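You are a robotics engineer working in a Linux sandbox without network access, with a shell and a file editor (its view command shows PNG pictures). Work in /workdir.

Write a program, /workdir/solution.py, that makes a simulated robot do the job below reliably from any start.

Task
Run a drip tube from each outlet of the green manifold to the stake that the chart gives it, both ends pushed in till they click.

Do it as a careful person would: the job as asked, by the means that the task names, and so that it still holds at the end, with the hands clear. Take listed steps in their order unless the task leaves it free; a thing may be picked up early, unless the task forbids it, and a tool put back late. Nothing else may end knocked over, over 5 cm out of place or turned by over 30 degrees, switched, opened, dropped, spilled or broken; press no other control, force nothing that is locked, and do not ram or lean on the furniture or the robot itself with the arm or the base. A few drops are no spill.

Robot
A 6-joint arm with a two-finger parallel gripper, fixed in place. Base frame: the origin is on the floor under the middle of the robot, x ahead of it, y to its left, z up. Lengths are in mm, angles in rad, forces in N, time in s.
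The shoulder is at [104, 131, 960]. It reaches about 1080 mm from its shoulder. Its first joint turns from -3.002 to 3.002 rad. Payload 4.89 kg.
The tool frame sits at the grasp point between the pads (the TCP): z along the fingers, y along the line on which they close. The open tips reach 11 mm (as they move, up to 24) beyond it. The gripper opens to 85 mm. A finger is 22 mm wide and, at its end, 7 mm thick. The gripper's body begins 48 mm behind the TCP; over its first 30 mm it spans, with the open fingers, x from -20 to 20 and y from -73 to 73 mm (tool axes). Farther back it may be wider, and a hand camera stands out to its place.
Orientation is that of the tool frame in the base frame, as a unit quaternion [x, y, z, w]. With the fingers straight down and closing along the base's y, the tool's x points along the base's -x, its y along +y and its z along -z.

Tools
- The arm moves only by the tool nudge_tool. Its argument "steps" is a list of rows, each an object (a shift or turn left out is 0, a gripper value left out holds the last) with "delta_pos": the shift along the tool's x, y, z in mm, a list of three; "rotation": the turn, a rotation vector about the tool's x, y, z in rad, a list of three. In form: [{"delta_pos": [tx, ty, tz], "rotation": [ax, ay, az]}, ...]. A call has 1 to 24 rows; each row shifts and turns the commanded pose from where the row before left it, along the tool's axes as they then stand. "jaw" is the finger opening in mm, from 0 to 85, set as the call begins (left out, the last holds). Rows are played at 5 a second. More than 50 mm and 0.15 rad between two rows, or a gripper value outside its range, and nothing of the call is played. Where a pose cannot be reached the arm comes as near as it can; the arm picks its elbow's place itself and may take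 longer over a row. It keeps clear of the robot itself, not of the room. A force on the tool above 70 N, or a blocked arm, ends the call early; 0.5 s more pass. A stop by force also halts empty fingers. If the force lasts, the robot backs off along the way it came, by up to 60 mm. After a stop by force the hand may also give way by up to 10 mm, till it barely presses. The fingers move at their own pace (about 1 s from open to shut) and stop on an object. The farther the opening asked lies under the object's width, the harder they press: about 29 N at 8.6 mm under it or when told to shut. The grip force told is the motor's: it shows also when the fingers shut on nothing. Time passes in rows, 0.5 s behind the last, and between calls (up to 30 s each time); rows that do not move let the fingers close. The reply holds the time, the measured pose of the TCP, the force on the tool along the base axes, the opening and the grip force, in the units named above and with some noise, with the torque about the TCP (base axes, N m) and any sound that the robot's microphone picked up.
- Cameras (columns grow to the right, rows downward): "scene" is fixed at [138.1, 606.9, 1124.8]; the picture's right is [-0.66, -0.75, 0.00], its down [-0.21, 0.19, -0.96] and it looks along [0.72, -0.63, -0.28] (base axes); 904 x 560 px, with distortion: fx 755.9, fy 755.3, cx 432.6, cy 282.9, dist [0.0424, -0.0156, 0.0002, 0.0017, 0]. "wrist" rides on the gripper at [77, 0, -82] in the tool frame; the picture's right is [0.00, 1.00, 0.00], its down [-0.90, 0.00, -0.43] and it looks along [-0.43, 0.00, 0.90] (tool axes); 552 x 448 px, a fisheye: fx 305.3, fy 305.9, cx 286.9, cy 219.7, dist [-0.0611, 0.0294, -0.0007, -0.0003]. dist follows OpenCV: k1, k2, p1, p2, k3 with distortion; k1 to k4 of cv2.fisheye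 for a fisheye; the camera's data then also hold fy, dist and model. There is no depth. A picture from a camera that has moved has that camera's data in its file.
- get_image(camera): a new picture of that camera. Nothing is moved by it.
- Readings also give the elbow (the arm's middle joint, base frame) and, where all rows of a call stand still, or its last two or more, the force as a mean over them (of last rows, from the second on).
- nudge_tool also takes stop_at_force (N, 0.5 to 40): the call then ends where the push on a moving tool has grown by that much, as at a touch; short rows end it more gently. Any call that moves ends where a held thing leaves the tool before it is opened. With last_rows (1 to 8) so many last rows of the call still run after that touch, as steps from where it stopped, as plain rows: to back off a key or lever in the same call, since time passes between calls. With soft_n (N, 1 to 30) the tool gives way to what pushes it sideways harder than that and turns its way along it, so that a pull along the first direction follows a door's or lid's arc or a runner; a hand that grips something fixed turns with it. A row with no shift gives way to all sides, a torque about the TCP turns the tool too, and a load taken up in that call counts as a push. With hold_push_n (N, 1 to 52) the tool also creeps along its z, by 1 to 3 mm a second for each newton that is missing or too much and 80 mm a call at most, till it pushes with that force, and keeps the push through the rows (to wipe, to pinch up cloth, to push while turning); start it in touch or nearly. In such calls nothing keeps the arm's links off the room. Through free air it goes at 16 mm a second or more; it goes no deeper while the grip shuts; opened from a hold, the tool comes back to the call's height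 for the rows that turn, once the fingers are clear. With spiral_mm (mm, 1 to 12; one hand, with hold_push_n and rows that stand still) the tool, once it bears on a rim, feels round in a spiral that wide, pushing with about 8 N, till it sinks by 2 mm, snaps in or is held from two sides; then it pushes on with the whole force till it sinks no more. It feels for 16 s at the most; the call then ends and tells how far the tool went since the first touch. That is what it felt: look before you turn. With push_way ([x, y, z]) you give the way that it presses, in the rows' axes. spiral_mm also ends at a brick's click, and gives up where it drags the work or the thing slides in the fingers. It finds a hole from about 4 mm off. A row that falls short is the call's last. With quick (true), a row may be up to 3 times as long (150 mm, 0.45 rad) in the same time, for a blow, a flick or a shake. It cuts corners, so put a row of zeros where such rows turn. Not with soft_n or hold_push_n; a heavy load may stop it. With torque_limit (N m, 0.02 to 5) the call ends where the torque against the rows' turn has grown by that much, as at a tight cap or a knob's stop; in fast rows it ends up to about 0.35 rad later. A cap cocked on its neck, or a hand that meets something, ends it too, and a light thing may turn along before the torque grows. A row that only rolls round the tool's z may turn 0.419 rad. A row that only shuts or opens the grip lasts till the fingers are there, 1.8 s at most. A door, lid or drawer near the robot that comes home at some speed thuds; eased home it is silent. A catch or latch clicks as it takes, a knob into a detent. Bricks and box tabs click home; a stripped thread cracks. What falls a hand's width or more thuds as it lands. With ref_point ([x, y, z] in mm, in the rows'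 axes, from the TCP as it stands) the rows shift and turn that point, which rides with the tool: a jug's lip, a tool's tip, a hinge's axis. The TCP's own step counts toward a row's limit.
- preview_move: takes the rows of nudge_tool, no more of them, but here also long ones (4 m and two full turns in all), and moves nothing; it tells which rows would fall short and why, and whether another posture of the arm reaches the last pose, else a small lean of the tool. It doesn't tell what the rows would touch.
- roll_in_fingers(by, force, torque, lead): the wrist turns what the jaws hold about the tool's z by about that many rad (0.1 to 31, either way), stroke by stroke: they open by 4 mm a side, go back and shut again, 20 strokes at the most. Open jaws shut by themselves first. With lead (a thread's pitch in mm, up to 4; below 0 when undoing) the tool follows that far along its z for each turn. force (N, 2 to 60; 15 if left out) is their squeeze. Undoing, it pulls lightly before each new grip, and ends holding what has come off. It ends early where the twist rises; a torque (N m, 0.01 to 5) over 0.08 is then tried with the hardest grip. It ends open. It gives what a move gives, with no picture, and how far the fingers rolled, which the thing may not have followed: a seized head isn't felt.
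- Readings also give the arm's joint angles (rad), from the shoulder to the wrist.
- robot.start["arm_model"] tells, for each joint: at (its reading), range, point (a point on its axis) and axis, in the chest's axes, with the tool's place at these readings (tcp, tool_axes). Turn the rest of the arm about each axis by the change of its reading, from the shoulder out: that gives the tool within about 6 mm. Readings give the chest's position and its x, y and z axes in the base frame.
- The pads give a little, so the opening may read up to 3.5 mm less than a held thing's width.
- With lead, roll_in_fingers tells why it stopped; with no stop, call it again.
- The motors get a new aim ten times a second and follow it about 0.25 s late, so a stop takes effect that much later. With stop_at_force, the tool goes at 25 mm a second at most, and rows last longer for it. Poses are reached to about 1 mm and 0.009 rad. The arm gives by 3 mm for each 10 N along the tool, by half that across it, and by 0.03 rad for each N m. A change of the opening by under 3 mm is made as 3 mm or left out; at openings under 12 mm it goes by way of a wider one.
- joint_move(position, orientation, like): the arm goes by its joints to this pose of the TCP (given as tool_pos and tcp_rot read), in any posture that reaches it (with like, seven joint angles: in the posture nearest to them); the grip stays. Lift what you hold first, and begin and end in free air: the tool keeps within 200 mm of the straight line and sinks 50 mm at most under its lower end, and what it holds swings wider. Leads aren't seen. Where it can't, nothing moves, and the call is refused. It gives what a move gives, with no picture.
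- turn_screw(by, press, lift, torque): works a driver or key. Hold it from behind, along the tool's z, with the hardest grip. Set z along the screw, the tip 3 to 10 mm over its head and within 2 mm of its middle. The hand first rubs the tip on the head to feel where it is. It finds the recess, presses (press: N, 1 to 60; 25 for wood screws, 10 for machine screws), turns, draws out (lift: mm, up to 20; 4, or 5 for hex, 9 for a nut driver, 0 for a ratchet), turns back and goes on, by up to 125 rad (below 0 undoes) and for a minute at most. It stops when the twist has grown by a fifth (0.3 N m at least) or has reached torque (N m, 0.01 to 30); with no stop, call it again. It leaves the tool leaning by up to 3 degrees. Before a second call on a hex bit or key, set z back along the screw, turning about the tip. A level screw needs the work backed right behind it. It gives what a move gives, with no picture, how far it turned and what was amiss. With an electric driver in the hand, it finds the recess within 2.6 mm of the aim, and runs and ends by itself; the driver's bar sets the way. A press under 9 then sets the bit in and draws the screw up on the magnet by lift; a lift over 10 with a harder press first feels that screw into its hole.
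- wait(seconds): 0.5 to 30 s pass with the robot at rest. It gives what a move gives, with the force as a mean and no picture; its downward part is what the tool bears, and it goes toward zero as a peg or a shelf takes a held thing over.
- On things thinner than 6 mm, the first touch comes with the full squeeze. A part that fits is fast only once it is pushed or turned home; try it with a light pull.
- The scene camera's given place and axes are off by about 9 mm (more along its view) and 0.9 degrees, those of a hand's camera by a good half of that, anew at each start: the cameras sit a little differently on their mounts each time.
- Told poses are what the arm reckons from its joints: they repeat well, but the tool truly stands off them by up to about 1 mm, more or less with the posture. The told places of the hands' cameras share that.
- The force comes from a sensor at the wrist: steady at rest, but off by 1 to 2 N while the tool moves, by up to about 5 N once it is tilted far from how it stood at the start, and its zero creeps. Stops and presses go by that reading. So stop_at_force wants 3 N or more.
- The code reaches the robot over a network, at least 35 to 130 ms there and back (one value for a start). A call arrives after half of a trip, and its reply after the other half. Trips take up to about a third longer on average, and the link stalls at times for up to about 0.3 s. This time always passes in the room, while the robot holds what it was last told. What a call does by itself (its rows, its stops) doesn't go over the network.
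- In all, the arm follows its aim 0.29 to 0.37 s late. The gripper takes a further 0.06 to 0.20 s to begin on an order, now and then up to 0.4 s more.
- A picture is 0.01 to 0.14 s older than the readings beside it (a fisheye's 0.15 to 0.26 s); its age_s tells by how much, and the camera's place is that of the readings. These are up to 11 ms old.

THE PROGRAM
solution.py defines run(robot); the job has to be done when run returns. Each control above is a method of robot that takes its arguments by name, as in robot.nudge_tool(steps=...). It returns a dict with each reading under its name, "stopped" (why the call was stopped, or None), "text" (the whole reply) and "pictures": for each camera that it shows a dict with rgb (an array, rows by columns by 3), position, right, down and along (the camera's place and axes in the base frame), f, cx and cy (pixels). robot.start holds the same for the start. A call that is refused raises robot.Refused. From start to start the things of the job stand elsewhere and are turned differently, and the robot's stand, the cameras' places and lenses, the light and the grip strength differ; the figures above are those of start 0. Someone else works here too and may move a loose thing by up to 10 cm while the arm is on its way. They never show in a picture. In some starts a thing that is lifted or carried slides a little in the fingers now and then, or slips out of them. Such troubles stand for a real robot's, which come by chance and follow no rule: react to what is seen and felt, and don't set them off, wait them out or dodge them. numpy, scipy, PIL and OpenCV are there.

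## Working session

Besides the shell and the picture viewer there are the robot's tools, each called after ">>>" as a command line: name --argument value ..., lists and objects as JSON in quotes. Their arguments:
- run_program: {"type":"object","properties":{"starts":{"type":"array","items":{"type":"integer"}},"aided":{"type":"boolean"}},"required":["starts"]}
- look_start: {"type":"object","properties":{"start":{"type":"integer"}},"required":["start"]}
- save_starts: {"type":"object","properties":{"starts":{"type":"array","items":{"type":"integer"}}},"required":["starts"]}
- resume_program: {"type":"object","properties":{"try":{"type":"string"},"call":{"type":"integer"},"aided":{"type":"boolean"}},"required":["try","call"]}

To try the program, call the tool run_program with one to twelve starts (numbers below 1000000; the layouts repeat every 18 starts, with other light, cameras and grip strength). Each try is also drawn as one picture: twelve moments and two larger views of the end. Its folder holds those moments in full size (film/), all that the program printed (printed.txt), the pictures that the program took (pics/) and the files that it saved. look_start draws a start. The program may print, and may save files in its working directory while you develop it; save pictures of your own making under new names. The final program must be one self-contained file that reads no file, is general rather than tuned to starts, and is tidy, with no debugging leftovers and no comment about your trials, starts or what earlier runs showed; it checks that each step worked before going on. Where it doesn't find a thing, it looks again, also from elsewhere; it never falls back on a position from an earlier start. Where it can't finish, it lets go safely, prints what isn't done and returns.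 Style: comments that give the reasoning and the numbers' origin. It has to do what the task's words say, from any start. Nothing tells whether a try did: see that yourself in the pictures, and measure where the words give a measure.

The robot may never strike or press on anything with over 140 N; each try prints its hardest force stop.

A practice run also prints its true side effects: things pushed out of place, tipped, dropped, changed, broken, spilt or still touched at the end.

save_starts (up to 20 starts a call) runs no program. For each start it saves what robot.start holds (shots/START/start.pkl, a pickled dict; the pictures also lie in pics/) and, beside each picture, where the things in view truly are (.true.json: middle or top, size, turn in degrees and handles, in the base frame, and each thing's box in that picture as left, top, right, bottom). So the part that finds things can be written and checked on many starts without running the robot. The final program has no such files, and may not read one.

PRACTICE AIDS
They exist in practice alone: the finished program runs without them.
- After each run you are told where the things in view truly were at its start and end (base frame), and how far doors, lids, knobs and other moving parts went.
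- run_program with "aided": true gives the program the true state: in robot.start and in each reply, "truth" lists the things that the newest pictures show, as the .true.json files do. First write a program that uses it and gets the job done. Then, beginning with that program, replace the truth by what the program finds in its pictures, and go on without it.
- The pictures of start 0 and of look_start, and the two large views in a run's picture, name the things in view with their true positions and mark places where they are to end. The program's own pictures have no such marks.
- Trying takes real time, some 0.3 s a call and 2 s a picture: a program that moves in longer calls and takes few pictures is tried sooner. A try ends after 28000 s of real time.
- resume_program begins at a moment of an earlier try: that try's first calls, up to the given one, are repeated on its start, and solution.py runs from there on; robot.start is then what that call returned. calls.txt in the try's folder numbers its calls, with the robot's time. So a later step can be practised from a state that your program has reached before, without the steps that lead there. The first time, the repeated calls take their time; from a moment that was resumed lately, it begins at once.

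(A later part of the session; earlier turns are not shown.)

```bash
cd /workdir/dev; sed -n 1,420p src/70_job.py
```

```text
# ---------------------------------------------------------------------------- the job

def seat(tilt):
    """Where the middle of a held connector belongs, in the tool frame: the fingertips' rear
    corner 0.7 mm over the bench as it is picked up, their front corner 5 mm behind its face."""
    along, up = np.array([-np.cos(tilt), 0, np.sin(tilt)]), np.array([-np.sin(tilt), 0, -np.cos(tilt)])
    return (along * (along @ [-FINGER_HALF, 0, FINGER_END] + 5 - BODY_HALF)
            + up * (up @ [FINGER_HALF, 0, FINGER_END] + BODY_RADIUS - 0.7))


class Grasp:
    """A connector in the fingers: where it lay, the hand's tilt against it, and its points in the tool frame."""

    def __init__(self, connector, pose, view):
        self.origin = connector
        self.tilt = pose.tilt - connector.pitch
        self.axis = np.array([-np.cos(self.tilt), 0, np.sin(self.tilt)])
        self.middle = (connector.position - pose.position) @ pose.axes * [1, 0, 1]
        self.tip = self.middle + BARB_TIP * self.axis
        self.firm = self.tilt < 33 * DEG and norm(self.middle - seat(self.tilt)) < 3.5
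        self.collar = self.find_collar(pose, view)

    def find_collar(self, pose, view):
        """Where along the axis the black tube gives way to the grey collar, in the hand's picture.
        There the light grows by a tenth or more from sample to sample; None if a loop hides it."""
        along = COLLAR_END + np.arange(-10, 8, 0.25)
        strip = self.middle + grid(along, np.linspace(-1, 1, 9)) @ [self.axis, [0, 1, 0]] - [0, 0, TUBE_RADIUS]
        blue = view.sample(pose.point(strip))[..., 2].mean(1)
        rise = ndimage.gaussian_filter1d(blue, 2, order=1)
        return along[rise.argmax()] if rise.max() > 0.08 * blue[rise.argmax()] else None

    def slid(self, pose, view):
        """How far the connector has slid back in the fingers since its collar was first seen."""
        collar = self.find_collar(pose, view)
        self.collar = self.collar or collar
        return self.collar - collar if collar else 0.0

    def at_port(self, port, *offset, roll=0.0):
        """The pose that holds the connector in line with a port, its tip at an offset from it."""
        return Pose(port.point(*offset), port.heading, self.tilt, roll).carrying(self.tip)


class Job:
    """Each round begins with a new look at the bench and plugs in one end. After a mishap
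    the hand lays down what it holds, and the next round goes on from what it then sees."""

    def __init__(self, robot):
        self.arm = Arm(robot)
        self.eyes = Surveyor(robot, self.arm)
        self.bench = self.snapshot = None
        self.lines = []
        self.grasp = None       # what the hand holds,
        self.spot = None        # and where it lays that down if it has to
        self.bystanders = []    # the other tubes' connectors, when the current tube was taken
        self.attempts = []      # where the hand has reached since an end last went in

    def unfinished(self):
        """The lines still to do. Those that lack only a squeeze come last, since a planter that
        the fingers have shifted slides more easily than before."""
        return sorted((line for line in self.lines if not all(port.clicked for port in line)),
                      key=lambda line: all(port.plugged for port in line))

    def work(self):
        lines = self.eyes.survey()
        bench = self.bench = self.eyes.bench
        # One side first, so that the other side's connectors stay uncovered, and the inner
        # stakes first, so that each further tube's free end lands outside the finished ones.
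        self.lines = sorted(lines, key=lambda line: (-bench.side(line[1]), abs(bench.local(line[1].position)[1])))
        self.do_rounds()

    def do_rounds(self):
        setbacks = 0
        for _ in range(8 * LINES):
            self.take_stock()
            lines = self.unfinished()
            if setbacks >= 7:
                lines = [line for line in lines if all(port.plugged for port in line)]
            if not lines or setbacks == 9:
                break
            if self.arm.reading["time"] > 2500: break  # DEV
            outlet, stake = lines[0]
            try:
                if outlet.plugged and stake.plugged:
                    self.squeeze(stake)
                elif outlet.plugged or stake.plugged:
                    self.finish_line(outlet, stake)
                else:
                    self.begin_line(outlet, stake)
                setbacks = 0
            except Trouble as trouble:
                print(f"Setback on the line from {outlet.name}: {trouble}.")
                setbacks += 1
            self.let_go()

    def take_stock(self):
        """Look over the bench, and check that the planters and the plugged ends are in place."""
        bench = self.bench
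        self.snapshot = Snapshot(bench, self.eyes.sweep(-150))
        print("map", self.arm.heard, [(*bench.local(c.position).round().astype(int), round(wrap(c.heading - bench.heading) / DEG), round(c.match, 2)) for c in self.snapshot.loose])  # DEV
        for side in (1, -1):
            planter = bench.planter(side)
            if not all(stake.plugged for stake in planter) and not self.snapshot.shows(planter):
                print("PLANTER MOVED")  # DEV
                self.eyes.find_planter_again(side)
        for port in bench.outlets + bench.stakes:
            if port.plugged and not self.snapshot.has_tube(Connector.seated(port), 8) and self.eyes.is_open(port):
                print(f"The tube has come out of {port.name}.")
                port.plugged = port.clicked = False

    def begin_line(self, outlet, stake):
        connector, far_end, rivals = self.choose_tube()
        side = self.bench.side(stake)
        self.spot = self.open_spot(connector.position, self.snapshot.course(connector)[-1].position, rivals)
        if rivals:
            return self.draw_out(self.inspect(connector), side)
        self.bystanders = [c for c in self.snapshot.loose if c not in (connector, far_end)]
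        landing = self.landing_spot(outlet, side)
        fallback = self.open_spot(landing.point(-TUBE_LENGTH), landing.position, 0)
        self.take(connector, outlet, side)
        self.lift_clear(far_end.position if far_end else connector.point(-TUBE_LENGTH))
        self.lay(outlet, landing)
        self.spot = fallback
        self.plug(outlet)

    def finish_line(self, outlet, stake):
        plugged, free = (outlet, stake) if outlet.plugged else (stake, outlet)
        side = np.sign((free.position - plugged.position) @ left(self.bench.heading))
        connector = self.far_end(plugged)
        self.spot = self.landing_spot(plugged, side)
        self.take(connector, free, side)
        if free is stake:
            self.sight_socket(stake, side)
        else:
            self.carry(self.grasp.at_port(outlet, -40, 0, 45), 20, 60)
        self.plug(free)

    # ---- choosing

    def lasts(self, connector):
        """How many more lines can be run before a loop covers a connector; below 0 if one does."""
        first = next((k for k, line in enumerate(self.lines) if self.bench.covers(line, connector.position)), LINES)
        return first - sum(outlet.plugged and stake.plugged for outlet, stake in self.lines)

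    def attempts_at(self, connector):
        return sum(norm(connector.position - place) < 15 for place in self.attempts)

    def choose_tube(self):
        """A connector, its tube's far end, and how many other tubes can't wait either.

        A tube can wait until loops cover both of its ends. Of the tubes that can go first without
        another one waiting too long, the easiest is chosen."""
        if not self.snapshot.loose:
            self.look_over_edge()
        loose = self.snapshot.loose
        if not loose:
            raise Trouble("no loose tube is in sight")
        partners = self.snapshot.pair(loose)
        loose = [c for c in loose if partners[c] or c.match > 0.85] or loose
        poses = {c: self.grasp_pose(c, 0) for c in loose}
        tubes = {c: frozenset({c, partners[c] or c}) for c in loose}
        waits = {tube: max([0] + [self.lasts(end) for end in tube if poses[end]]) for tube in tubes.values()}
        due = next((wait for turn, wait in enumerate(sorted(waits.values())) if wait <= turn), LINES)

        def cost(c):
            # In the unit of crowding. What was laid down last lies on top, where others would hook it.
            depth, _, height = self.bench.local(c.position)
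            easy = self.is_easy(c, poses[c])
            effort = 2 * self.snapshot.crowding(c, poses[c]) + 7 * abs(poses[c].roll) / DEG if easy else 150 + self.best_hold(c)[0]
            return (effort + 200 * self.attempts_at(c) + 100 * (partners[c] is None) + 500 * max(0, 0.88 - c.match)
                    + 4 * abs(height - BODY_RADIUS) + 700 * (waits[tubes[c]] > due) + 25 * waits[tubes[c]] - 0.1 * depth
                    - 200 * (self.spot is not None and norm(c.position - self.spot.position) < 40))

        best = min(loose, key=cost)
        print("A", self.bench.local(best.position).round(), partners[best] and self.bench.local(partners[best].position).round(), round(cost(best)), poses[best] and self.snapshot.crowding(best, poses[best]), "wait", waits[tubes[best]], sorted(waits.values()))  # DEV
        urgent = [tube for tube, wait in waits.items() if wait == 0]
        return best, partners[best], len(urgent) - 1 if tubes[best] in urgent and len(self.attempts) < 3 else 0

    def far_end(self, port):
        """The loose end of the tube in a port. It has one, and hardly one that lay still while it was laid."""
        for look_again in (False, True):
            if look_again:
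                self.look_over_edge()
            seated, loose = Connector.seated(port), self.snapshot.loose
            doubts = [12 * any(norm(c.position - other.position) < 8 for other in self.bystanders) for c in loose]
            end = self.snapshot.pair([seated] + loose, [7] + doubts)[seated]
            print("B", end and (self.bench.local(end.position).round(), round(wrap(end.heading - self.bench.heading) / DEG)), np.sort(self.snapshot.trace(seated, loose) + doubts)[:3])  # DEV
            if end:
                return end
        raise Trouble("the tube's loose end is not in sight")

    def look_over_edge(self):
        self.snapshot = Snapshot(self.bench, self.snapshot.views + self.eyes.sweep(self.bench.edge - 50))

    def lying(self, depth, aside, turn):
        return Connector(self.bench.place([depth, aside, BODY_RADIUS]), self.bench.heading + turn)

    def clutter(self, spot, spread):
        """How much is in the way within `spread` of a spot. A tube across it makes about 30."""
        area = grid(range(-30 - spread, 20 + spread, 3), range(-22 - spread // 2, 23 + spread // 2, 3), range(-4, 50, 4))
        return (self.snapshot.taken(spot.position + area @ frame(spot.heading)).any(-1).sum()
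                + 8 * max(0, 85 + spread - self.bench.room(spot.position)))

    def landing_spot(self, port, side):
        """Where the far end of a tube in a port lies at ease, well inside the bench's edge."""
        aside = self.bench.local(port.position)[1] + side * 330
        spots = [self.lying(self.bench.edge + margin, aside, side * 90 * DEG) for margin in (120, 135, 105, 150, 90, 75)]
        return min(spots, key=lambda spot: self.clutter(spot, 30) // 8)

    def open_spot(self, end, anchor, lasting):
        """A clear place near a tube's end that stays uncovered for so many lines. The tube should
        be pulled there, away from `anchor`, as a push might send its other end over the bench's edge."""
        way = np.sign((end - anchor) @ left(self.bench.heading))

        def cost(spot):
            pushed = norm(end - anchor) - norm(spot.position - anchor)
            return (self.clutter(spot, 6) + 0.1 * norm(spot.position - end) + 0.4 * max(0, pushed)
                    + 100 * (self.lasts(spot) < lasting))

        return min((self.lying(depth, aside, way * 90 * DEG) for depth in range(-110, self.bench.edge + 70, -20)
                    for aside in range(-440, 441, 40)), key=cost)

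    def tilt_for(self, position, heading, rolls=(0,)):
        """The least tilt that brings a connector in the fingers to a place."""
        for tilt in np.arange(4, 30) * DEG:
            if all(self.arm.spare_reach(Pose(position, heading, tilt, r).carrying(seat(tilt))) > 12 for r in rolls):
                break
        return tilt

    def grasp_pose(self, connector, tilt):
        """The most upright pose, from this tilt on, that takes a connector and touches nothing else."""
        if not self.bench.supports(connector.position):
            return None
        pitch = connector.pitch
        for roll, more in sorted(itertools.product(range(-20, 21, 5), range(0, 31, 10)), key=lambda a: 3 * abs(a[0]) + a[1]):
            lean = np.clip(max(tilt, 4 * DEG) + pitch, -50 * DEG, 40 * DEG) + more * DEG
            pose = Pose(connector.position, connector.heading, lean, roll * DEG).carrying(seat(lean - pitch))
            if self.arm.spare_reach(pose) > 8 and self.bench.hand_room(pose, JAW_OPEN - 4 * bool(roll)) > (2 if roll else 3):
                return pose
        return None

    def is_easy(self, connector, pose):
        """Whether a pose promises a grasp that is good for plugging. Much tilted, only the pads'
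        corners bear, and a connector that the bench doesn't back squirts out under them."""
        return (pose is not None and abs(pose.roll) < 11 * DEG and self.attempts_at(connector) < 2
                and (connector.pitch > -12 * DEG or pose.tilt - connector.pitch < 20 * DEG)
                and self.snapshot.crowding(connector, pose) < 36)

    def best_hold(self, connector):
        """Where a connector or its tube can be gripped somehow: a cost, the hold and the pose."""
        best = 300, None, None
        for hold in [connector] + self.snapshot.course(connector):
            # What is propped up gives way under the hand, so the fingers reach 12 mm past it.
            hold = copy.copy(hold)
            hold.position = hold.position - np.clip(hold.position[2] - self.bench.top - BODY_RADIUS, -4, 12) * UP
            cost = 0.25 * abs(hold.behind) + 40 * abs(hold.pitch) + 120 * self.attempts_at(hold)
            pose = cost < best[0] and self.grasp_pose(hold, 0)
            # Rolled farther, one finger would pass over a tube.
            if pose and not (hold.behind and abs(pose.roll) > 6 * DEG):
                cost += 2 * self.snapshot.crowding(hold, pose)
                best = min(best, (cost, hold, pose), key=lambda choice: choice[0])
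        return best

    # ---- handling

    def inspect(self, connector):
        try:
            return self.eyes.inspect(connector)
        except Trouble:
            self.attempts.append(connector.position)
            raise

    def take(self, connector, port, side):
        """Pick a connector up by its body, the hand tilted enough to reach the port with it."""
        connector = self.inspect(connector)
        pose = self.grasp_pose(connector, self.tilt_for(port.point(-5), port.heading, (-12 * DEG, 12 * DEG)))
        if not self.is_easy(connector, pose):
            self.draw_out(connector, side)
            raise Trouble("the connector has to be moved into the open first")
        self.close_on(connector, pose, side)
        if not self.grasp.firm or self.arm.spare_reach(self.grasp.at_port(port, BARB + 5)) < 5:
            raise Trouble("the connector sits badly in the fingers")

    def draw_out(self, connector, side):
        """Get any hold on a connector or its tube, so that letting go moves it to `spot`."""
        cost, hold, pose = self.best_hold(connector)
        if hold is None:
            return self.rake(connector)
        print("draw", round(cost), round(hold.behind), self.bench.local(hold.position).round())  # DEV
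        self.close_on(hold, pose, side)

    def rake(self, connector):
        """Draw a tube away from a wall with the shut fingers, which lean in and get behind it as
        far as there is room. Their lower edge is 7.5 mm beside the tool's axis."""
        arm, bench, holds = self.arm, self.bench, [connector] + self.snapshot.course(connector)
        for behind, hold, roll in itertools.product((10, 7, 4, 1), sorted(holds, key=self.attempts_at), (25, 32, 40)):
            side = np.sign(left(hold.heading) @ ahead(bench.heading))
            inward = side * left(hold.heading)
            pose = Pose(hold.position + behind * inward, hold.heading, 0, side * roll * DEG).at_height(bench.top + 1)
            pose = pose.carrying([0, -side * 7.5, FINGER_END])
            if arm.spare_reach(pose) > 8 and min(bench.hand_room(pose.shifted(up * UP), 0) for up in (0, 15)) > 2:
                print("rake", behind, bench.local(hold.position).round(), roll)  # DEV
                self.attempts.append(hold.position)
                self.come_down(pose.shifted(15 * UP), 0)
                arm.move(pose, step=1, stop_at_force=4)
                self.eyes.look()  # DEV
                arm.move(arm.aim.shifted(0.5 * UP - 60 * inward), step=4, stop_at_force=7)
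                print("raked", bench.local(arm.pose.point([0, -side * 7.5, FINGER_END])), arm.reading["stopped"])  # DEV
                self.eyes.look()  # DEV
                arm.move(arm.aim.carrying([0, 0, 25]), step=12)
                return
        raise Trouble("there is no room for the hand at the tube")

    def come_down(self, pose, jaw):
        """Bring the hand to a pose from above, the last of the way along its fingers."""
        arm, above = self.arm, pose.carrying([0, 0, 80])
        if not (arm.move(above.at_height(max(above.position[2], self.bench.top + TRAVEL_HEIGHT)), jaw=jaw)
                and arm.move(above, pose.carrying([0, 0, 45]), step=20) and arm.move(pose, step=5, stop_at_force=6)):
            raise Trouble("the hand was stopped on its way down")

    def close_on(self, hold, pose, side):
        """Grip a connector or a stretch of tube, and lift it."""
        arm, top, width = self.arm, self.bench.top, 2 * hold.radius
        self.attempts.append(hold.position)
        middle = (hold.position - pose.position) @ pose.axes
        pose = Pose(hold.position, arm.heading_toward(pose, side), pose.tilt, pose.roll).carrying(middle)
        # A leaning hand gets deeper the less it is open.
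        self.come_down(pose.carrying([0, 0, 9 + 12 * abs(pose.roll)]), max(width + 5, 13) if pose.roll else JAW_OPEN)
        # The bench's height is felt: the fingertips touch it and come up again by 1 mm.
        arm.move(pose.carrying([0, 0, -3]), step=1, stop_at_force=4)
        touched = bool(arm.reading["stopped"])  # DEV
        arm.move(arm.aim.carrying([0, 0, 1]))
        arm.grip(0)
        grasp = Grasp(hold, arm.pose, self.eyes.look())
        print("take", touched, arm.opening, grasp.middle - seat(grasp.tilt), "tilt", round(grasp.tilt / DEG), "roll", round(pose.roll / DEG), "collar", grasp.collar)  # DEV
        if not -3 < arm.opening - width < 1.2:
            raise Trouble("the fingers did not get hold of one thing alone")
        self.grasp = grasp
        # Among loops, the hand leaves all the way as it came.
        lifted = arm.aim.carrying([0, 0, 115 if self.lasts(hold) < 0 else 30])
        if not arm.move(lifted, lifted.at_height(max(lifted.position[2], top + 55)), stop_at_force=5):
            self.spot = None
            raise Trouble("the tube is caught")

    def check_hold(self):
        if self.arm.opening < 2 * BODY_RADIUS - 3:
            raise Trouble("the connector slipped out of the fingers")

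    def carry(self, goal, rows, arch=0.0):
        arrived = self.arm.glide(goal, rows, arch)
        self.check_hold()
        if not arrived:
            raise Trouble("the hand was stopped on its way")

    def lift_clear(self, far_end):
        """Peel the tube out of the heap until it hangs over its far end, above the loops. The barb points
        steeply up, as the tube is stiff. A planter slides from 14 N on, so the pull ends well before."""
        depth, aside, _ = self.bench.local(far_end)
        place = [np.clip(depth, self.bench.edge + 140, -130), np.clip(aside, -250, 250), HANGING + 100]
        free = self.arm.move(Pose(self.bench.place(place), self.bench.heading, 60 * DEG), step=10, stop_at_force=6)
        print("lift", free, self.arm.opening, self.arm.force, self.arm.reading["stopped"])  # DEV
        self.eyes.robot.get_image(camera="scene")  # DEV
        self.check_hold()
        if not free:
            self.spot = None
            raise Trouble("the tube is caught")

    def lay(self, outlet, landing):
        """Set the far end down at the landing spot and lay the tube from there to the outlet.
        That end hangs 35 mm behind the hand, and is dragged inward by 50 mm on the way."""
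        outward = ahead(landing.heading)
        over = landing.position + 35 * ahead(self.bench.heading) + 50 * outward
        print("landing", self.bench.local(landing.position))  # DEV
        for height, rows in ((HANGING + 100, 24), (HANGING + 5, 10)):
            self.carry(self.arm.aim.at(over).at_height(self.bench.top + height), rows)
        self.eyes.robot.get_image(camera="scene")  # DEV
        self.carry(self.grasp.at_port(outlet, -40, 0, 45).shifted(-45 * outward), 24, 20)

    def sight_socket(self, stake, side):
        """Measure a planter anew, as every push shifts it. The camera looks under the raised fingers."""
        planter = self.bench.planter(self.bench.side(stake))
        self.carry(Pose(stake.point(-25, -side * 35, 75), stake.heading, 33 * DEG).carrying(self.grasp.tip), 20, 30)
        view = self.eyes.look(self.arm.aim)
        pixels = {s: find_hole(view, s.position, s.heading, 18) for s in planter if not s.plugged}
        if pixels[stake] is None:
            self.let_go()
            self.eyes.find_planter_again(self.bench.side(stake))
            raise Trouble("the planter has moved")
        move_planter(planter, {s: view.on_plane(pixel, s.position) for s, pixel in pixels.items() if pixel is not None})
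        stake.position = view.on_plane(pixels[stake], stake.position)
        stake.crept = max(norm(s.position - s.home) for s in planter) // 2

    def plug(self, port):
        """Push the held connector in until it clicks; into a stake, at least until it holds."""
        arm, grasp = self.arm, self.grasp
        view = self.eyes.look(grasp.at_port(port, -17, 0, 30), grasp.at_port(port, -15), step=15)
        self.check_hold()
        pixel = find_hole(view, port.position, port.heading, 4)  # DEV
        print("before", port.name, grasp.slid(arm.pose, view), None if pixel is None else frame(port.heading) @ (view.on_plane(pixel, port.position) - port.position))  # DEV
        if abs(grasp.slid(arm.pose, view)) > 2:
            arm.move(grasp.at_port(port, -17, 0, 80), step=15)
            raise Trouble("the connector has slid in the fingers")
        idle, aim = arm.force, np.zeros(3)
        arm.heard = ""
        arm.move(grasp.at_port(port, -3), step=4)
        for _ in range(3):
            depth = self.push(port, aim, idle)
            view = self.eyes.look(grasp.at_port(port, *aim))
            slid = grasp.slid(arm.pose, view)
            print("pushed", port.name, arm.heard, round(depth, 1), "slid", slid, aim, frame(port.heading) @ (idle - arm.force))  # DEV
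            clicked, holds = "snap" in arm.heard, depth - max(0, slid - 1) > FIRST_RIDGE
            if clicked or (holds and port in self.bench.stakes):
                port.plugged, port.clicked = True, clicked
                self.grasp, self.spot, self.attempts = None, None, []
                return
            if not holds:
                break
            # The fingers creep forward on the connector until they meet the port's face.
            if slid > 1.5:
                aim[0] -= slid
```

```bash
cd /workdir/dev; sed -n 420,560p src/70_job.py; cat exp_rock.py; cat build.py
```

```text
                aim[0] -= slid
                arm.grip(JAW_OPEN - 3)
                arm.move(grasp.at_port(port, *aim))
                arm.grip(0)
        arm.move(*(grasp.at_port(port, depth, *aim[1:], roll=roll * DEG) for depth, roll in ((6, 10), (2, -10), (-2, 0), (-17, 0))))
        arm.move(grasp.at_port(port, -17, 0, 80), step=15, stop_at_force=6)
        raise Trouble("the connector did not go in")

    def push(self, port, aim, idle):
        """Advance `aim`, the tip's offset from the port, until the barb clicks or sticks, and then
        take the push off. Returns the last depth at which the port pushed back.

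        The barb's first ridge takes up to 16 N and its second up to 35 N, of which slow twisting
        saves more than half. The manifold is screwed down, but a planter slides from 14 N on."""
        arm, grasp, axes = self.arm, self.grasp, frame(port.heading)
        loose = port in self.bench.stakes
        easy, most, twist, deepest = (7, 10.5, 20, BARB + 1) if loose else (22, 36, 12, BARB + 8)
        rolls = [roll for roll in np.arange(-twist, twist + 1, 2) * DEG
                 if roll == 0 or (arm.spare_reach(grasp.at_port(port, 20, roll=roll)) > 3
                                  and self.bench.hand_room(grasp.at_port(port, 8, roll=roll)) > 3)]
        twists, force, tip, firm = 0, 0.0, 0.0, 0.0
        log = []  # DEV
        while "snap" not in arm.heard and twists < (24 if tip > 2 else 3) and tip < deepest:
            twisting = force > easy
            aim[0] += np.clip(GIVE * (most - force), -0.5, 0.7 if twisting else 1.0 if force > easy - 4 else 2.0)
            way = (rolls[0], 0, rolls[-1], 0) if twisting else (0,)
            arm.move(*(grasp.at_port(port, *aim, roll=roll) for roll in way), turn_step=0.06, rest=3)
            self.check_hold()
            tip = (arm.pose.point(grasp.tip) - port.position) @ axes[0]
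            force, *across = axes @ (idle - arm.force)
            log.append((round(aim[0], 1), int(twisting), *(axes @ (arm.pose.point(grasp.tip) - port.position)).round(1), *(axes @ (idle - arm.force)).round(1)))  # DEV
            # The hand yields to the hole, which lines the barb up.
            aim[1:] -= np.clip(0.15 * np.array(across), -0.5, 0.5) * (force > 2)
            firm = tip if force > 7 else firm
            # Twisting makes a planter creep, so it is cut short once the barb holds.
            twists += twisting * (6 + 3 * port.crept if loose and tip > FIRST_RIDGE + 1 else 1)
        print("  log", log, "#", round(rolls[0] / DEG), round(rolls[-1] / DEG))  # DEV
        if "snap" in arm.heard:
            # The click comes up to a millimetre before the shoulder meets the face.
            aim[0] = max(aim[0], tip + 2.5)
            arm.move(grasp.at_port(port, *aim), rest=3)
        aim[0] -= GIVE * (idle - arm.force) @ axes[0]
        return firm

    def astride(self, rear, heading):
        """The pose with one finger at a half-seated connector's rear face, 3 mm beside its collar,
        and the other behind the stake's head. The hand leans as little as its reach allows.
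        Leaning lifts the far finger, so the hand goes deeper, to keep 6 mm of that pad on the head."""
        for lean, side in itertools.product(np.arange(8, 27) * DEG, (1, -1)):
            deeper = max(4, 6 + SPAN * np.sin(lean) - STAKE_HALF * np.cos(lean))
            corner = [FINGER_HALF + COLLAR_RADIUS + 3, side * SPAN / 2, SPAN_FINGER_END - deeper]
            pose = Pose(rear, heading + side * np.pi / 2, 0, -side * lean).carrying(corner)
            if min(self.arm.spare_reach(pose.carrying([0, 0, back])) for back in (0, 60)) > 8:
                break
        return pose

    def squeeze(self, stake):
        """Press a stiff connector home between the fingers, so that the planter bears no push."""
        arm, heading = self.arm, stake.heading
        connector = Connector(stake.point(FIRST_RIDGE + 2 - BARB_TIP), heading)
        view = self.eyes.look_at_bench(self.astride(connector.point(-BODY_HALF), heading).carrying([0, 0, 60]), SPAN + 7)
        for _ in range(2):
            connector = fit_connector([view], connector, True, 3)
        rear = connector.point(-BODY_HALF)
        print("squeeze", stake.name, frame(heading) @ (rear - stake.position), round((connector.heading - heading) / DEG, 1), round(connector.match, 2), "lean", round(arm.aim.roll / DEG))  # DEV
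        if connector.match < 0.6 or norm(rear - stake.point(-2 * BODY_HALF)) > 20:
            raise Trouble("the connector was not found in its stake")
        beside = self.astride(rear, heading)
        if not arm.move(beside.carrying([0, 0, 25]), beside, step=4, rest=3, stop_at_force=4):
            raise Trouble("the hand met something on its way down")
        # The rear face stands out by only 2 mm, so the finger feels its way up to the collar.
        idle, across = arm.force, beside.axes[:, 0]
        for shift in np.arange(2.5, 7, 0.7):
            pose = beside.shifted(shift * across)
            arm.move(pose, rest=3)
            if (idle - arm.force) @ across > 2:
                break
        print("  felt", shift, frame(heading) @ (idle - arm.force))  # DEV
        self.eyes.look()  # DEV
        # Any grip is at its hardest 16 mm under the width. A weak one needs twisting as well,
        # about the line from the rear face to where the far pad bears on the head.
        arm.heard = ""
        arm.grip(SPAN - 4)
        arm.move(rest=8, jaw=SPAN - 16)
        line = SPAN * ahead(heading) + STAKE_HALF * (UP - across / 2)
        for _ in range(8):
            print("  squeezed", arm.opening, arm.reading["grip_force"], arm.heard, frame(heading) @ (idle - arm.force))  # DEV
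            self.eyes.look()  # DEV
            if "snap" in arm.heard or arm.opening < SPAN - 10:
                break
            way = [pose.turned(rear, angle * DEG * line / norm(line)) for angle in (9, 18, 9, 0, -9, -18, -9, 0)]
            arm.move(*(twisted for twisted in way if arm.spare_reach(twisted) > 3), turn_step=0.06, rest=3)
        arm.move(beside, step=1, rest=2, jaw=SPAN + 3)
        stake.clicked = "snap" in arm.heard
        if not stake.clicked:
            raise Trouble("the connector did not click")

    def let_go(self):
        """Lay down whatever is held, open the fingers and take the hand up."""
        arm, grasp = self.arm, self.grasp
        if grasp and arm.opening > 2:
            # If the tube won't come along, it goes back to where it was.
            wanted = self.spot and Connector(self.spot.point(-grasp.origin.behind), self.spot.heading)
            for spot in filter(None, (wanted, grasp.origin)):
                tilt = np.clip(grasp.tilt, self.tilt_for(spot.position, spot.heading), 30 * DEG)
                pose = self.grasp_pose(spot, tilt) or Pose(spot.position, spot.heading, tilt)
                pose = pose.at(spot.position).carrying(grasp.middle)
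                height = np.clip(arm.aim.position[2] - pose.position[2], 35, 115)
                print("put down", self.bench.local(spot.position))  # DEV
                if arm.move(pose.carrying([0, 0, height]), step=10, stop_at_force=5):
                    arm.move(pose.carrying([0, 0, 2]), step=4, stop_at_force=5)
                    break
        self.grasp = None
        if arm.opening < JAW_OPEN - 2:
            arm.grip(JAW_OPEN)
        if self.bench:
            below = self.bench.top + TRAVEL_HEIGHT - arm.aim.position[2]
            if below > 20:
                arm.move(arm.aim.carrying([0, 0, max(30, below - 60)]), step=15)
        self.eyes.rise()


def run(robot):
    job = Job(robot)
    robot_job.append(job)  # DEV
    try:
        job.work()
    except (Trouble, robot.Refused) as trouble:
        print(f"Stopped: {trouble}.")
        job.let_go()
    missing = [port.name for line in job.lines for port in line if not port.clicked]
    if missing or not job.lines:
        print("Not done: no tube has clicked into " + (", ".join(missing) or "any port") + ".")
    else:
        print("All lines are run, and every end has clicked.")

def _rounds(self):
    arm=self.arm
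    for idx in (2,5):
        self.take_stock(); port=self.bench.stakes[idx]; side=-1
        c=min((c for c in self.snapshot.loose if self.is_easy(c,self.grasp_pose(c,10*DEG)) and c.match>.85),key=lambda c:self.bench.local(c.position)[1])
        try:
            self.take(c,port,side); self.sight_socket(port,side)
        except Trouble as t: print(t); self.let_go(); continue
        g=self.grasp; axes=frame(port.heading); aim=np.zeros(3)
        self.eyes.look(g.at_port(port,-17,0,30),g.at_port(port,-15),step=15); idle=arm.force; arm.heard=''
        arm.move(g.at_port(port,-3),step=4); st=dict(f=0,tip=0); out=[]
        rolls=[r for r in np.arange(-20,21,2)*DEG if r==0 or (arm.spare_reach(g.at_port(port,25,roll=r))>3 and self.bench.hand_room(g.at_port(port,8,roll=r))>3)]
        def go(d,step,tw=''):
            aim[0]+=d; P=g.at_port(port,*aim); piv=P.point(g.tip-2.5*g.axis)
            way=[P]
            if tw=='t': way=[g.at_port(port,*aim,roll=r) for r in (rolls[0],0,rolls[-1],0)]
            if tw=='y': way=[P.turned(piv,a*DEG*UP) for a in (7,0,-7,0)*2]
            arm.move(*way,turn_step=.065,step=48 if tw else step,rest=3)
            st['tip']=(arm.pose.point(g.tip)-port.position)@axes[0]; F=axes@(idle-arm.force); st['f']=F[0]
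            aim[1:]-=np.clip(.15*(F[1:]),-.7,.7)*(st['tip']>3)
            out.append(f"{tw}{st['tip']:.1f}:{F[0]:.1f}"+('!' if 'snap' in arm.heard else '')); arm.heard=''
        def show(n): v=self.eyes.look(); print('X',idx,n,' '.join(out),'slid',g.slid(arm.pose,v),arm.reading['grip_force']); out.clear()
        while st['f']<2.5 and st['tip']<5: go(.8,.25)
        for k in range(26):
            if st['tip']>7.5: break
            go(np.clip(.3*(3.5+.5*k-st['f']),-.5,.7),.25,'t' if idx==2 and k<7 else 'y')
        show('first')
        for k in range(10):
            if st['tip']>12.5: break
            go(np.clip(.3*(5+.7*k-st['f']),-.5,.7),.25,'y')
        show('second')
        if idx==5:
            for k in range(9):
                if st['f']<20 and st['tip']<16: go(1,.25)
            show('slow')
        aim[0]-=.3*st['f']; arm.move(g.at_port(port,*aim)); self.grasp=None; self.let_go()
Job.do_rounds=_rounds
import sys,glob,re
def source(extra=None,final=False):
    s=''.join(open(f).read() for f in sorted(glob.glob('/workdir/dev/src/*.py')))
    if final: return ''.join(l for l in s.splitlines(True) if not l.rstrip().endswith('# DEV')).rstrip()+'\n'
    if extra: s+=open(f'/workdir/dev/{extra}').read()
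    return s+open('/workdir/dev/rec.py').read()
if __name__=='__main__':
    a=sys.argv[1] if len(sys.argv)>1 else None
    s=source(final=True) if a=='final' else source(a)
    compile(s,'solution.py','exec'); open('/workdir/solution.py','w').write(s)
```

```bash
cd /workdir/dev; cat src/50_bench.py src/60_eyes.py
```

```text
# ---------------------------------------------------------------------------- the bench

class Bench:
    """The bench and what stands on it. Its own coordinates run toward the manifold, to the
    left and up, from the point under the middle of the outlets."""

    def __init__(self, outlets):
        self.outlets, self.stakes = outlets, []
        self.middle = np.mean([outlet.position for outlet in outlets], 0)
        self.heading = outlets[0].heading
        self.top = self.middle[2] - OUTLET_HEIGHT
        self.edge = None

    def place(self, local):
        return [*self.middle[:2], self.top] + np.asarray(local, float) @ frame(self.heading)

    def local(self, points):
        return (points - self.place([0, 0, 0])) @ frame(self.heading).T

    def side(self, port):
        return 1 if self.local(port.position)[1] > 0 else -1

    def points_back(self, heading):
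        """Whether the hand would have to turn nearly right round to face that way."""
        return abs(wrap(heading - self.heading)) > 125 * DEG

    def supports(self, position):
        return self.local(position)[0] > self.edge

    def planter(self, side):
        return [stake for stake in self.stakes if self.side(stake) == side]

    def find_edge(self, views):
        """The front edge: the line along the manifold across which the colour changes throughout."""
        depths = np.arange(-450, -180)
        changes = 0
        for view in views:
            points = self.place(grid(depths, self.local(view.position)[1] + np.arange(-150, 150, 5), 0))
            colours, seen = view.sample(points), view.sees(points)
            changes += np.percentile(norm(colours[4:] - colours[:-4]) * seen[4:] * seen[:-4], 30, axis=1)
        self.edge = depths[2 + changes.argmax()]

    def room(self, points):
        """Distance of points from the manifold, planters, stakes, plants and seated connectors.
        Each is a box, given from a port as (inward, left, up) and measured in pictures."""
        manifold = Port(self.middle, self.heading)
        boxes = [(manifold, (0, -115, -60), (60, 115, 14)), (manifold, (9, -115, -60), (200, 115, 47))]
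        for stake in self.stakes:
            boxes += [(stake, (-1, -43, -120), (90, 43, -21)), (stake, (0, -14, -30), (26, 14, 14)),
                      (stake, (20, -36, -30), (80, 36, 14))]
        boxes += [(port, (-32, -7, -7), (0, 7, 7)) for port in self.outlets + self.stakes if port.plugged]
        distances = []
        for port, low, high in boxes:
            local = frame(port.heading) @ (np.reshape(points, (-1, 3)) - port.position).T
            distances.append(np.maximum(np.c_[list(low)] - local, local - np.c_[list(high)]).max(0))
        return np.min(distances, 0).reshape(np.shape(points)[:-1])

    def hand_room(self, pose, jaw=JAW_OPEN):
        """The hand's least distance from those things. Only its fingertips may touch the bench."""
        heights = np.arange(0, HAND[-1, 0], 5)
        front, rear, span = (np.interp(heights, HAND[:, 0], column) for column in HAND.T[1:])
        span += np.interp(heights, HAND[3:5, 0], ((jaw - JAW_OPEN) / 2, 0))
        across, along = grid(np.linspace(0, 1, 7), np.linspace(-1, 1, 11)).reshape(-1, 2).T[..., None]
        hand = np.stack(np.broadcast_arrays(front + across * (rear - front), along * span, FINGER_END - heights), -1)
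        upper = self.local(pose.point(hand[:, heights > 30]))
        return min(self.room(pose.point(hand)).min(), np.maximum(self.edge - upper[..., 0], upper[..., 2]).min())

    def covers(self, line, position):
        """Whether a place is within 40 mm of a finished line's loop: about half an ellipse
        between its ports, as long as the tube less its sag."""
        a, b = (self.local(Connector.seated(port).point(COLLAR_END))[:2] for port in line)
        half = abs(a[1] - b[1]) / 2
        reach = np.sqrt(max(2 * ((TUBE_LENGTH - 28) / np.pi) ** 2 - half ** 2, 60 ** 2))
        depth, aside = self.local(position)[:2] - (a + b) / 2
        return (max(0, -depth) / (reach + 40)) ** 3 + (abs(aside) / (half + 40)) ** 3 < 1


class Snapshot:
    """The loose connectors and the tubes, as some views of the bench show them."""

    def __init__(self, bench, views):
        self.bench, self.views = bench, views
        found = []
        for view in views:
            middle = int(bench.local(view.position)[1])
            points = bench.place(grid(range(-520, 70), range(middle - 280, middle + 280), BODY_RADIUS))
            found += spot_connectors([view] + [other for other in views if other is not view], points, self.possible)
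        self.loose = []
        seated = [port.point(-BODY_HALF - 3) for port in bench.outlets + bench.stakes if port.plugged]
        found = [connector for connector in found if all(norm(connector.position - place) > 16 for place in seated)]
        for connector in sorted(found, key=lambda c: -c.match):
            # Markings and the floor match up to 0.72, but not at the height of the bench, where
            # connectors that touch each other match as badly.
            height, room = connector.position[2] - bench.top, bench.room(connector.position)
            if (connector.match > (0.55 if 2 < height < 20 and room > 5 else 0.75) and height < 130 and room > -3
                    and self.has_tube(connector) and all(norm(connector.position - c.position) > 9 for c in self.loose)):
                self.loose.append(connector.laid_on(bench.top) if 2 < height < 10.5 else connector)

    def possible(self, points):
        """Whether a connector can be there: on the bench, propped up, or hanging over the edge."""
        depth, _, height = self.bench.local(points).T
        return ((height > BODY_RADIUS - 1) | (depth < self.bench.edge)) & (height < 130) & (self.bench.room(points) > 2)

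    def darkness(self, points):
        """The views' dark layers at an array of points, masked where a view doesn't see them."""
        return np.ma.masked_array([view.sample(points, view.dark) for view in self.views],
                                  [~view.sees(points) for view in self.views])

    def has_tube(self, connector, play=3):
        """Whether something dark lies across the line behind the collar; unseen counts as dark."""
        across = np.outer(range(-play, play + 1), left(connector.heading))
        behind = connector.point(COLLAR_END - play - np.arange(1, 9))[:, None] + across
        return self.darkness(behind).max(2).mean(0).filled(1).mean() > 0.4

    def shows(self, stakes):
        """Whether the stakes' tops show their colours where they should be."""
        tops = np.array([stake.point(STAKE_HALF, 0, STAKE_HALF) for stake in stakes])
        gaps = [norm(tint(colour) - stake.tint) for view in self.views
                for stake, colour, seen in zip(stakes, view.sample(tops), view.sees(tops)) if seen]
        print("shows", np.round(gaps, 2)) if np.mean(np.less(gaps, 0.35)) < 0.9 else 0  # DEV
        return sum(gap < 0.35 for gap in gaps) >= 0.6 * len(gaps)

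    def taken(self, points, besides=None):
        """Whether a tube (dark in every view) or a connector is at each point."""
        taken = self.darkness(points).min(0).filled(0) > 0.5
        for other in self.loose:
            if besides is None or norm(other.position - besides.position) > 6:
                taken |= other.distance(points) < 0
        return taken

    def crowding(self, connector, pose):
        """The area, in mm2, of other things in the fingers' way to a connector, or between them,
        where a tube would be caught. A tube right across makes about 120."""
        points = pose.point(grid(range(-13, 14, 2), range(-21, 22, 2), FINGER_END - np.arange(1, 110, 3)))
        across = np.array([left(connector.heading), np.cross(connector.axis, left(connector.heading))])
        own = (np.abs((points - connector.position) @ across.T) < (connector.radius + 2, 12)).all(-1)
        return 4 * (self.taken(points, connector) & ~own).any(-1).sum()

    def follow(self, connector, up_to):
        """Grow a beam of paths from a connector's collar, which pay for each step off the dark and
        for each bend. After each step, yields their length, points, last directions and costs."""
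        stride = 8.0
        bends = grid((-40, -22, -10, 0, 10, 22, 40), (-11, 0, 11)).reshape(-1, 2) * DEG
        paths, costs = connector.point(COLLAR_END)[None, None], np.zeros(1)
        angles = np.array([[connector.heading + np.pi, -connector.pitch]])
        for length in np.arange(stride, up_to, stride):
            angles = angles[:, None] + bends
            heading, pitch = np.moveaxis(angles, -1, 0)
            ways = np.stack([np.cos(pitch) * np.cos(heading), np.cos(pitch) * np.sin(heading), np.sin(pitch)], -1)
            points = paths[:, -1:] + stride * ways
            local = self.bench.local(points)
            landed = (local[..., 2] < TUBE_RADIUS) & (local[..., 0] > self.bench.edge)
            points[landed, 2], angles[landed, 1] = self.bench.top + TUBE_RADIUS, 0
            costs = costs[:, None] + 1 - self.darkness(points).mean(0).filled(0.6) + 1.2 * norm(bends) ** 2
            order = np.argsort(costs, None)[:6000]
            points, angles, ways, costs = (a.reshape(-1, *a.shape[2:])[order] for a in (points, angles, ways, costs))
            cells = np.round(np.c_[points, angles] / [3, 3, 5, 0.25, 0.3]) @ 1000.0 ** np.arange(5)
            kept = np.sort(np.unique(cells, return_index=True)[1])[:700]
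            paths = np.concatenate([paths[order[kept] // len(bends)], points[kept, None]], 1)
            angles, costs = angles[kept], costs[kept]
            yield length, paths, ways[kept], costs

    def course(self, connector):
        """Stretches along a connector's half of the tube, each faced so that it suits the hand."""
        *_, (length, paths, _, _) = self.follow(connector, TUBE_LENGTH / 2)
        distances = np.linspace(0, length, len(paths[0])) - COLLAR_END
        return [Stretch(far, near, -behind) if self.bench.points_back(heading_of(near - far)) else Stretch(near, far, behind)
                for near, far, behind in zip(paths[0], paths[0, 4:], distances[2:])]

    def trace(self, connector, candidates):
        """How badly each candidate fits as the far end of a connector's tube. Where tubes run
        side by side the beam splits, and the tube's length decides."""
        misfits = np.full(len(candidates), np.inf)
        for length, paths, ways, costs in self.follow(connector, 1.1 * TUBE_LENGTH):
            if length > 0.88 * TUBE_LENGTH:
                arrivals = [np.min(costs + (norm(paths[:, -1] - c.point(COLLAR_END)) / 7) ** 2 + 2 * norm(ways - c.axis) ** 2)
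                            for c in candidates]
                misfits = np.minimum(misfits, np.add(arrivals, ((length - TUBE_LENGTH) / 18) ** 2))
        return misfits

    def pair(self, connectors, doubts=0):
        """Each connector's far end, or None. True pairs have misfits under 5, and staying single
        counts as 20. `doubts` are added to the misfits of the first connector."""
        misfits = np.array([self.trace(connector, connectors) for connector in connectors])
        misfits = np.minimum(misfits, misfits.T)
        np.fill_diagonal(misfits, 20)
        misfits[0] += doubts
        misfits[:, 0] += doubts
        return {connectors[i]: connectors[j] if i != j else None for i, j in zip(*linear_sum_assignment(misfits))}


# ---------------------------------------------------------------------------- looking round

class Surveyor:
    """Takes the hand camera to where it can measure things, and keeps `bench` up to date."""

    def __init__(self, robot, arm):
        self.robot, self.arm = robot, arm
        self.mount = np.zeros(6)
        self.bench = self.clear = None

    def look(self, *way, **options):
        """Go along the way, let the arm settle (pictures are up to 0.26 s old) and take a picture."""
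        if way:
            self.arm.move(*way, rest=6, **options)
        reply = self.robot.get_image(camera="wrist")
        self.arm.heard += reply.get("heard", "")
        return View(reply["pictures"]["wrist"], self.mount)

    def viewpoint(self, target, distance, heading, tilt, roll=0.0, below=0.0):
        """The pose from which the hand camera has the target `below` rad under its axis, where
        the fingers don't hide it; drawn back toward the shoulder if it is out of reach."""
        angle = CAMERA_LEAN - below
        pose = Pose(target, heading, tilt, roll).carrying(CAMERA + distance * np.array([-np.sin(angle), 0, np.cos(angle)]))
        while self.arm.spare_reach(pose) < 15:
            pose = pose.shifted(-5 * ahead(heading_of(pose.position - self.arm.shoulder)))
        return pose

    def rise(self):
        if self.bench and self.arm.aim.position[2] < self.bench.top + TRAVEL_HEIGHT - 5:
            self.arm.move(self.arm.aim.at_height(self.bench.top + TRAVEL_HEIGHT), step=30)

    def survey(self):
        """Measure all ports. Returns the lines as (outlet, stake) pairs."""
        pictures = self.measure_outlets(self.find_manifold())
        bench = self.bench
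        for side, attempt in zip((1, -1, -1, 1, 1, -1), (0, 0, 1, 1, 2, 2)):
            if len(bench.stakes) < LINES:
                found, views = self.scan_planter(side, attempt)
                bench.stakes += [new for new in found if all(norm(new.position - s.position) > 20 for s in bench.stakes)]
                pictures += [view.picture for view in views]
        if len(bench.stakes) < LINES:
            raise Trouble("not all stakes were found")
        bench.stakes = self.stakes_by_chart()
        self.mount = adjust(pictures, bench.outlets + bench.stakes, self.mount)
        for number, (outlet, stake) in enumerate(zip(bench.outlets, bench.stakes), 1):
            outlet.name, stake.name = f"outlet {number}", f"the stake of line {number}"
            row = sorted((s.position for s in bench.planter(bench.side(stake))), key=lambda p: bench.local(p)[1])
            stake.home, stake.heading = stake.position, heading_of(row[-1] - row[0]) - np.pi / 2
        return list(zip(bench.outlets, bench.stakes))

    def find_manifold(self):
        """The outlets, to a cm or two. The hand pans at its starting height until it sees them."""
        height, shoulder = self.arm.aim.position[2], self.arm.shoulder
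        # The scene camera is aimed at the work from about a metre, so the pan begins there.
        scene = self.robot.start["pictures"]["scene"]
        likely = scene["position"] + 1000 * np.array(scene["along"]) - shoulder
        for radius, pan in itertools.product((520, 620, 420), (0, 15, -15, 35, -35, 60, -60)):
            heading = heading_of(likely) + pan * DEG
            view = self.look(Pose(shoulder + radius * ahead(heading), heading, 22 * DEG).at_height(height))
            row = find_outlet_row(view)
            if row is not None:
                return row
        raise Trouble("the manifold was not found")

    def measure_outlets(self, row):
        """Measure the outlets and, by turning the hand about all axes, the camera's mount."""
        pictures, sightings = [], []
        for distance, turn, tilt, roll in ((300, 0, 25, 0), (240, 40, 15, 0), (230, 0, 20, -25), (210, 0, 38, 0),
                                           (230, 0, 20, 25), (240, -40, 15, 0), (200, 0, 12, 0)):
            heading = heading_of(row[0] - row[-1]) - np.pi / 2
            view = self.look(self.viewpoint(row.mean(0), distance, heading + turn * DEG, tilt * DEG, roll * DEG))
            pictures.append(view.picture)
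            seen = find_outlet_row(view)
            if seen is not None:
                sightings.append([(view, pixel) for pixel in view.project(seen)])
                row = np.array([triangulate(s) for s in zip(*sightings)]) if len(sightings) > 1 else seen
        if len(sightings) < 2:
            raise Trouble("the outlets could not be measured")
        outlets = [Port(place, heading) for place in row]
        for _ in range(2):
            self.mount = adjust(pictures, outlets, self.mount)
        heading = heading_of(outlets[0].position - outlets[-1].position) - np.pi / 2
        self.bench = Bench([Port(outlet.position, heading) for outlet in outlets])
        return pictures

    def scan_planter(self, side, attempt):
        """The free sockets on one side, and the views. Further attempts look from elsewhere."""
        bench = self.bench
        target = bench.place([(0, side * 265, 100), (-50, side * 330, 130), (20, side * 190, 140)][attempt])
        self.rise()
        views = [self.look(self.viewpoint(target, distance, bench.heading + turn * DEG, tilt * DEG), jaw=85)
                 for distance, turn, tilt in ((250, 0, 30), (200, 25, 25), (200, -25, 25), (210, 0, 10))]
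        return [stake for stake in find_stakes(views, bench.middle, bench.heading) if bench.side(stake) == side], views

    def stakes_by_chart(self):
        """The stakes in the order of the chart's swatches. Neighbouring paints' tints are 0.35 apart."""
        bench = self.bench
        for aside, distance in itertools.product((30, 110, -60), (380, 430)):
            target = bench.place([130, aside, 130])
            view = self.look(self.viewpoint(target, distance, bench.heading, 42 * DEG, below=6 * DEG))
            swatches = read_chart(view, bench.middle, bench.heading)
            if swatches is not None:
                gaps = norm(swatches[:, None] - [stake.tint for stake in bench.stakes])
                rows, chosen = linear_sum_assignment(gaps ** 2)
                print("chart", gaps[rows, chosen], [round(bench.local(bench.stakes[k].position)[1]) for k in chosen])  # DEV
                if gaps[rows, chosen].max() < 0.35:
                    return [bench.stakes[k] for k in chosen]
        raise Trouble("the chart could not be read")

    def find_planter_again(self, side):
        """Follow a planter that is no longer where it was, by the colours of its free stakes."""
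        planter = self.bench.planter(side)
        for attempt in range(3):
            places = {}
            for found in self.scan_planter(side, attempt)[0]:
                stake = min(planter, key=lambda s: norm(s.tint - found.tint))
                if norm(stake.tint - found.tint) < 0.25 and abs(stake.position[2] - found.position[2]) < 4:
                    places[stake] = found.position
            if places:
                return move_planter(planter, places)
        raise Trouble("a planter was not found again")

    def is_open(self, port):
        """Whether a port's hole shows."""
        view = self.look(self.viewpoint(port.position, 250, port.heading, 25 * DEG, below=10 * DEG), jaw=85)
        print("is_open?", port.name)  # DEV
        return find_hole(view, port.position, port.heading, 15) is not None

    def look_down(self, target, distance, heading, tilt):
        return self.look_at_bench(self.viewpoint(target, distance, heading, tilt, below=15 * DEG), JAW_OPEN)

    def look_at_bench(self, pose, jaw):
        view = self.look(pose, jaw=jaw)
        if self.clear is None:
            self.clear = beside_hand(view, self.arm.pose)
        wood = self.bench.place(grid(range(-290, -40, 10), range(-550, 550, 10), 0))
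        return BenchView(view.picture, self.mount, wood, self.clear)

    def sweep(self, depth):
        """Five views along the bench, from three slants by turns so that every tube shows parallax."""
        bench = self.bench
        stations = [(340, 6), (170, -10), (0, 18), (-170, -10), (-340, 6)]
        if bench.local(self.arm.aim.position)[1] < 0:
            stations.reverse()
        self.rise()
        views = [self.look_down(bench.place([depth, aside, 0]), 350, bench.heading, tilt * DEG) for aside, tilt in stations]
        if bench.edge is None:
            bench.find_edge(views)
        return views

    def inspect(self, connector):
        """Measure a connector from close by, in two views from either side of it."""
        top, heading = self.bench.top, connector.heading + np.pi * self.bench.points_back(connector.heading)
        distance = 255 + max(0, top - connector.position[2])
        views = [self.look_down(connector.position + side * left(heading), distance, heading, 0) for side in (60, -60)]
        fit = fit_connector(views, connector, False)
        print("inspect", self.bench.local(fit.position), round(fit.pitch / DEG, 1), round(fit.match, 2), fit.position - connector.position)  # DEV
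        if fit.match < 0.5 or norm(fit.position - connector.position) > 20:
            raise Trouble("the connector is no longer where it was seen")
        if fit.position[2] < top + BODY_RADIUS + 2.2 and abs(fit.pitch) < 5 * DEG:
            fit = fit_connector(views, fit.laid_on(top), True)
        return fit


def move_planter(planter, places):
    """Shift a planter's stakes so that some come to their new places; with two, turn it as well."""
    old, new = (np.array(points)[:, :2] @ [1, 1j] for points in ([s.position for s in places], list(places.values())))
    turn = np.angle(np.vdot(old - old.mean(), new - new.mean())) if len(places) > 1 else 0.0
    print("planter", np.round(new - old, 1), round(turn / DEG, 1))  # DEV
    for stake in planter:
        moved = new.mean() + (stake.position[:2] @ [1, 1j] - old.mean()) * np.exp(1j * turn)
        stake.position = np.array([moved.real, moved.imag, stake.position[2]])
        stake.heading += turn
```

```bash
cd /workdir; ls -d */ | head; ls -d runs/03[67]* 2>/dev/null; for d in $(ls -d */03[67]* ); do echo $d; grep '^X' $d/printed.txt | cut -c1-330; done 2>/dev/null | head -120
```

```text
dev/
pics/
runs/
shots/
start0/
runs/036_start11
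runs/036_start19
runs/036_start2
runs/036_start20
runs/037_start19
runs/037_start20
runs/037_start47
runs/037_start50
runs/036_start11
runs/036_start19
runs/036_start2
runs/036_start20
runs/037_start19
runs/037_start20
runs/037_start47
runs/037_start50
```

```bash
cd /workdir; for d in runs/037*; do echo $d; grep -E '(^| )X [0-9]' $d/printed.txt | cut -c1-420; done
```

```text
runs/037_start19
runs/037_start20
runs/037_start47
runs/037_start50
```

```bash
cd /workdir; ls runs/037_start19; head -c 1500 runs/037_start19/printed.txt; cat dev/brief.py dev/plog.py dev/rec.py
```

```text
calls.txt
film
film.png
log.pkl
out.txt
pics
printed.txt
solution.py
import sys,re
from replay import rundir
import glob
for r in [x for a in sys.argv[1:] for x in ([a] if '_' in a else [a+'_'+d.split('start')[1] for d in sorted(glob.glob(f'/workdir/runs/{int(a):03d}_*'))])]:
    print('==',r); out=[]; last={}
    for l in open(rundir(r)+'/out.txt'):
        if '] ' not in l: print(l,end=''); continue
        h,t=l.strip().split('] ',1); h=' '.join(h[1:].split()[:2]); w=t.split()[0]; t=re.sub(' +',' ',t); last[w]=t
        if w=='pushed': out.append(('o' if 'outlet' in t else 's')+re.search(r'\d',t)[0]+('' if 'snap' in t else '?'))
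        elif w=='squeeze': out.append('Q'+re.search(r'\d',t)[0])
        elif w in('draw','rake'): out.append('<'+t[:22].replace('[','').replace('.','')+'>')
        elif w=='squeezed': out[-1]+='!' if 'snap' in t else '.'
        elif 'into the open first' in t: pass
        elif w in('Setback','Stopped:','Not','All','The','PLANTER','is_open?'):
            k=last.get('A') or last.get('B') or ''
            print(' '.join(out),'|',h,t.replace('Setback on the line from outlet','SB')[:70],'|',k[:50],'|',last.get('take','')[5:60]); out=[]
        elif w=='map': last={}
import re,sys
from replay import rundir
run,pat=sys.argv[1:3]
L=open(rundir(run)+'/out.txt').read().split('\n'); k=0
for i,l in enumerate(L):
    if re.search('pushed '+pat,l):
        k+=1
        if len(sys.argv)>3 and k>int(sys.argv[3]): break
        print(re.sub(' +',' ',L[i-3][:90]),'|',re.sub(' +',' ',l.split('pushed')[-1].replace('the stake of line','s')))
        lg=eval(L[i-1].split('log ')[1].split('#')[0]); print('     ',' '.join(f"{'t' if e[1] else ''}{e[2]}:{e[5]}" for e in lg), L[i-1].split('#')[1], 'lat',lg[-1][3:5],lg[-1][6:])

# ---- development wrapper
robot_job = []
_run = run
def run(robot):
    import pickle, builtins, traceback
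    if getattr(robot, '__dict__', {}).get('replay'): return _run(robot)
    log = []; out = open('out.txt', 'w'); now=[0,0]
    def strip(r): return {k: (v if k != 'pictures' else {c: {a: b for a, b in p.items() if a != 'rgb'} for c, p in v.items()}) for k, v in r.items()}
    class R:
        start = robot.start; Refused = robot.Refused
        def __getattr__(s, name):
            def f(**k):
                r = getattr(robot, name)(**k); log.append((name, k, strip(r)))
                now[0]=r.get('time',now[0]); now[1]+=name=='get_image' and k['camera']=='wrist'
                return r
            return f
    def p(*a, **k): builtins.print(f'[c{len(log)} p{now[1]} {now[0]:.0f}s]', *a, file=out, flush=True)
    globals()['print'] = p
    np.set_printoptions(precision=2, suppress=True, linewidth=200, legacy='1.25')
    try: _run(R())
    except Exception: out.write(traceback.format_exc()); builtins.print('EXCEPTION')
    finally:
        pickle.dump((strip(robot.start), log), open('log.pkl', 'wb')); out.close()
```

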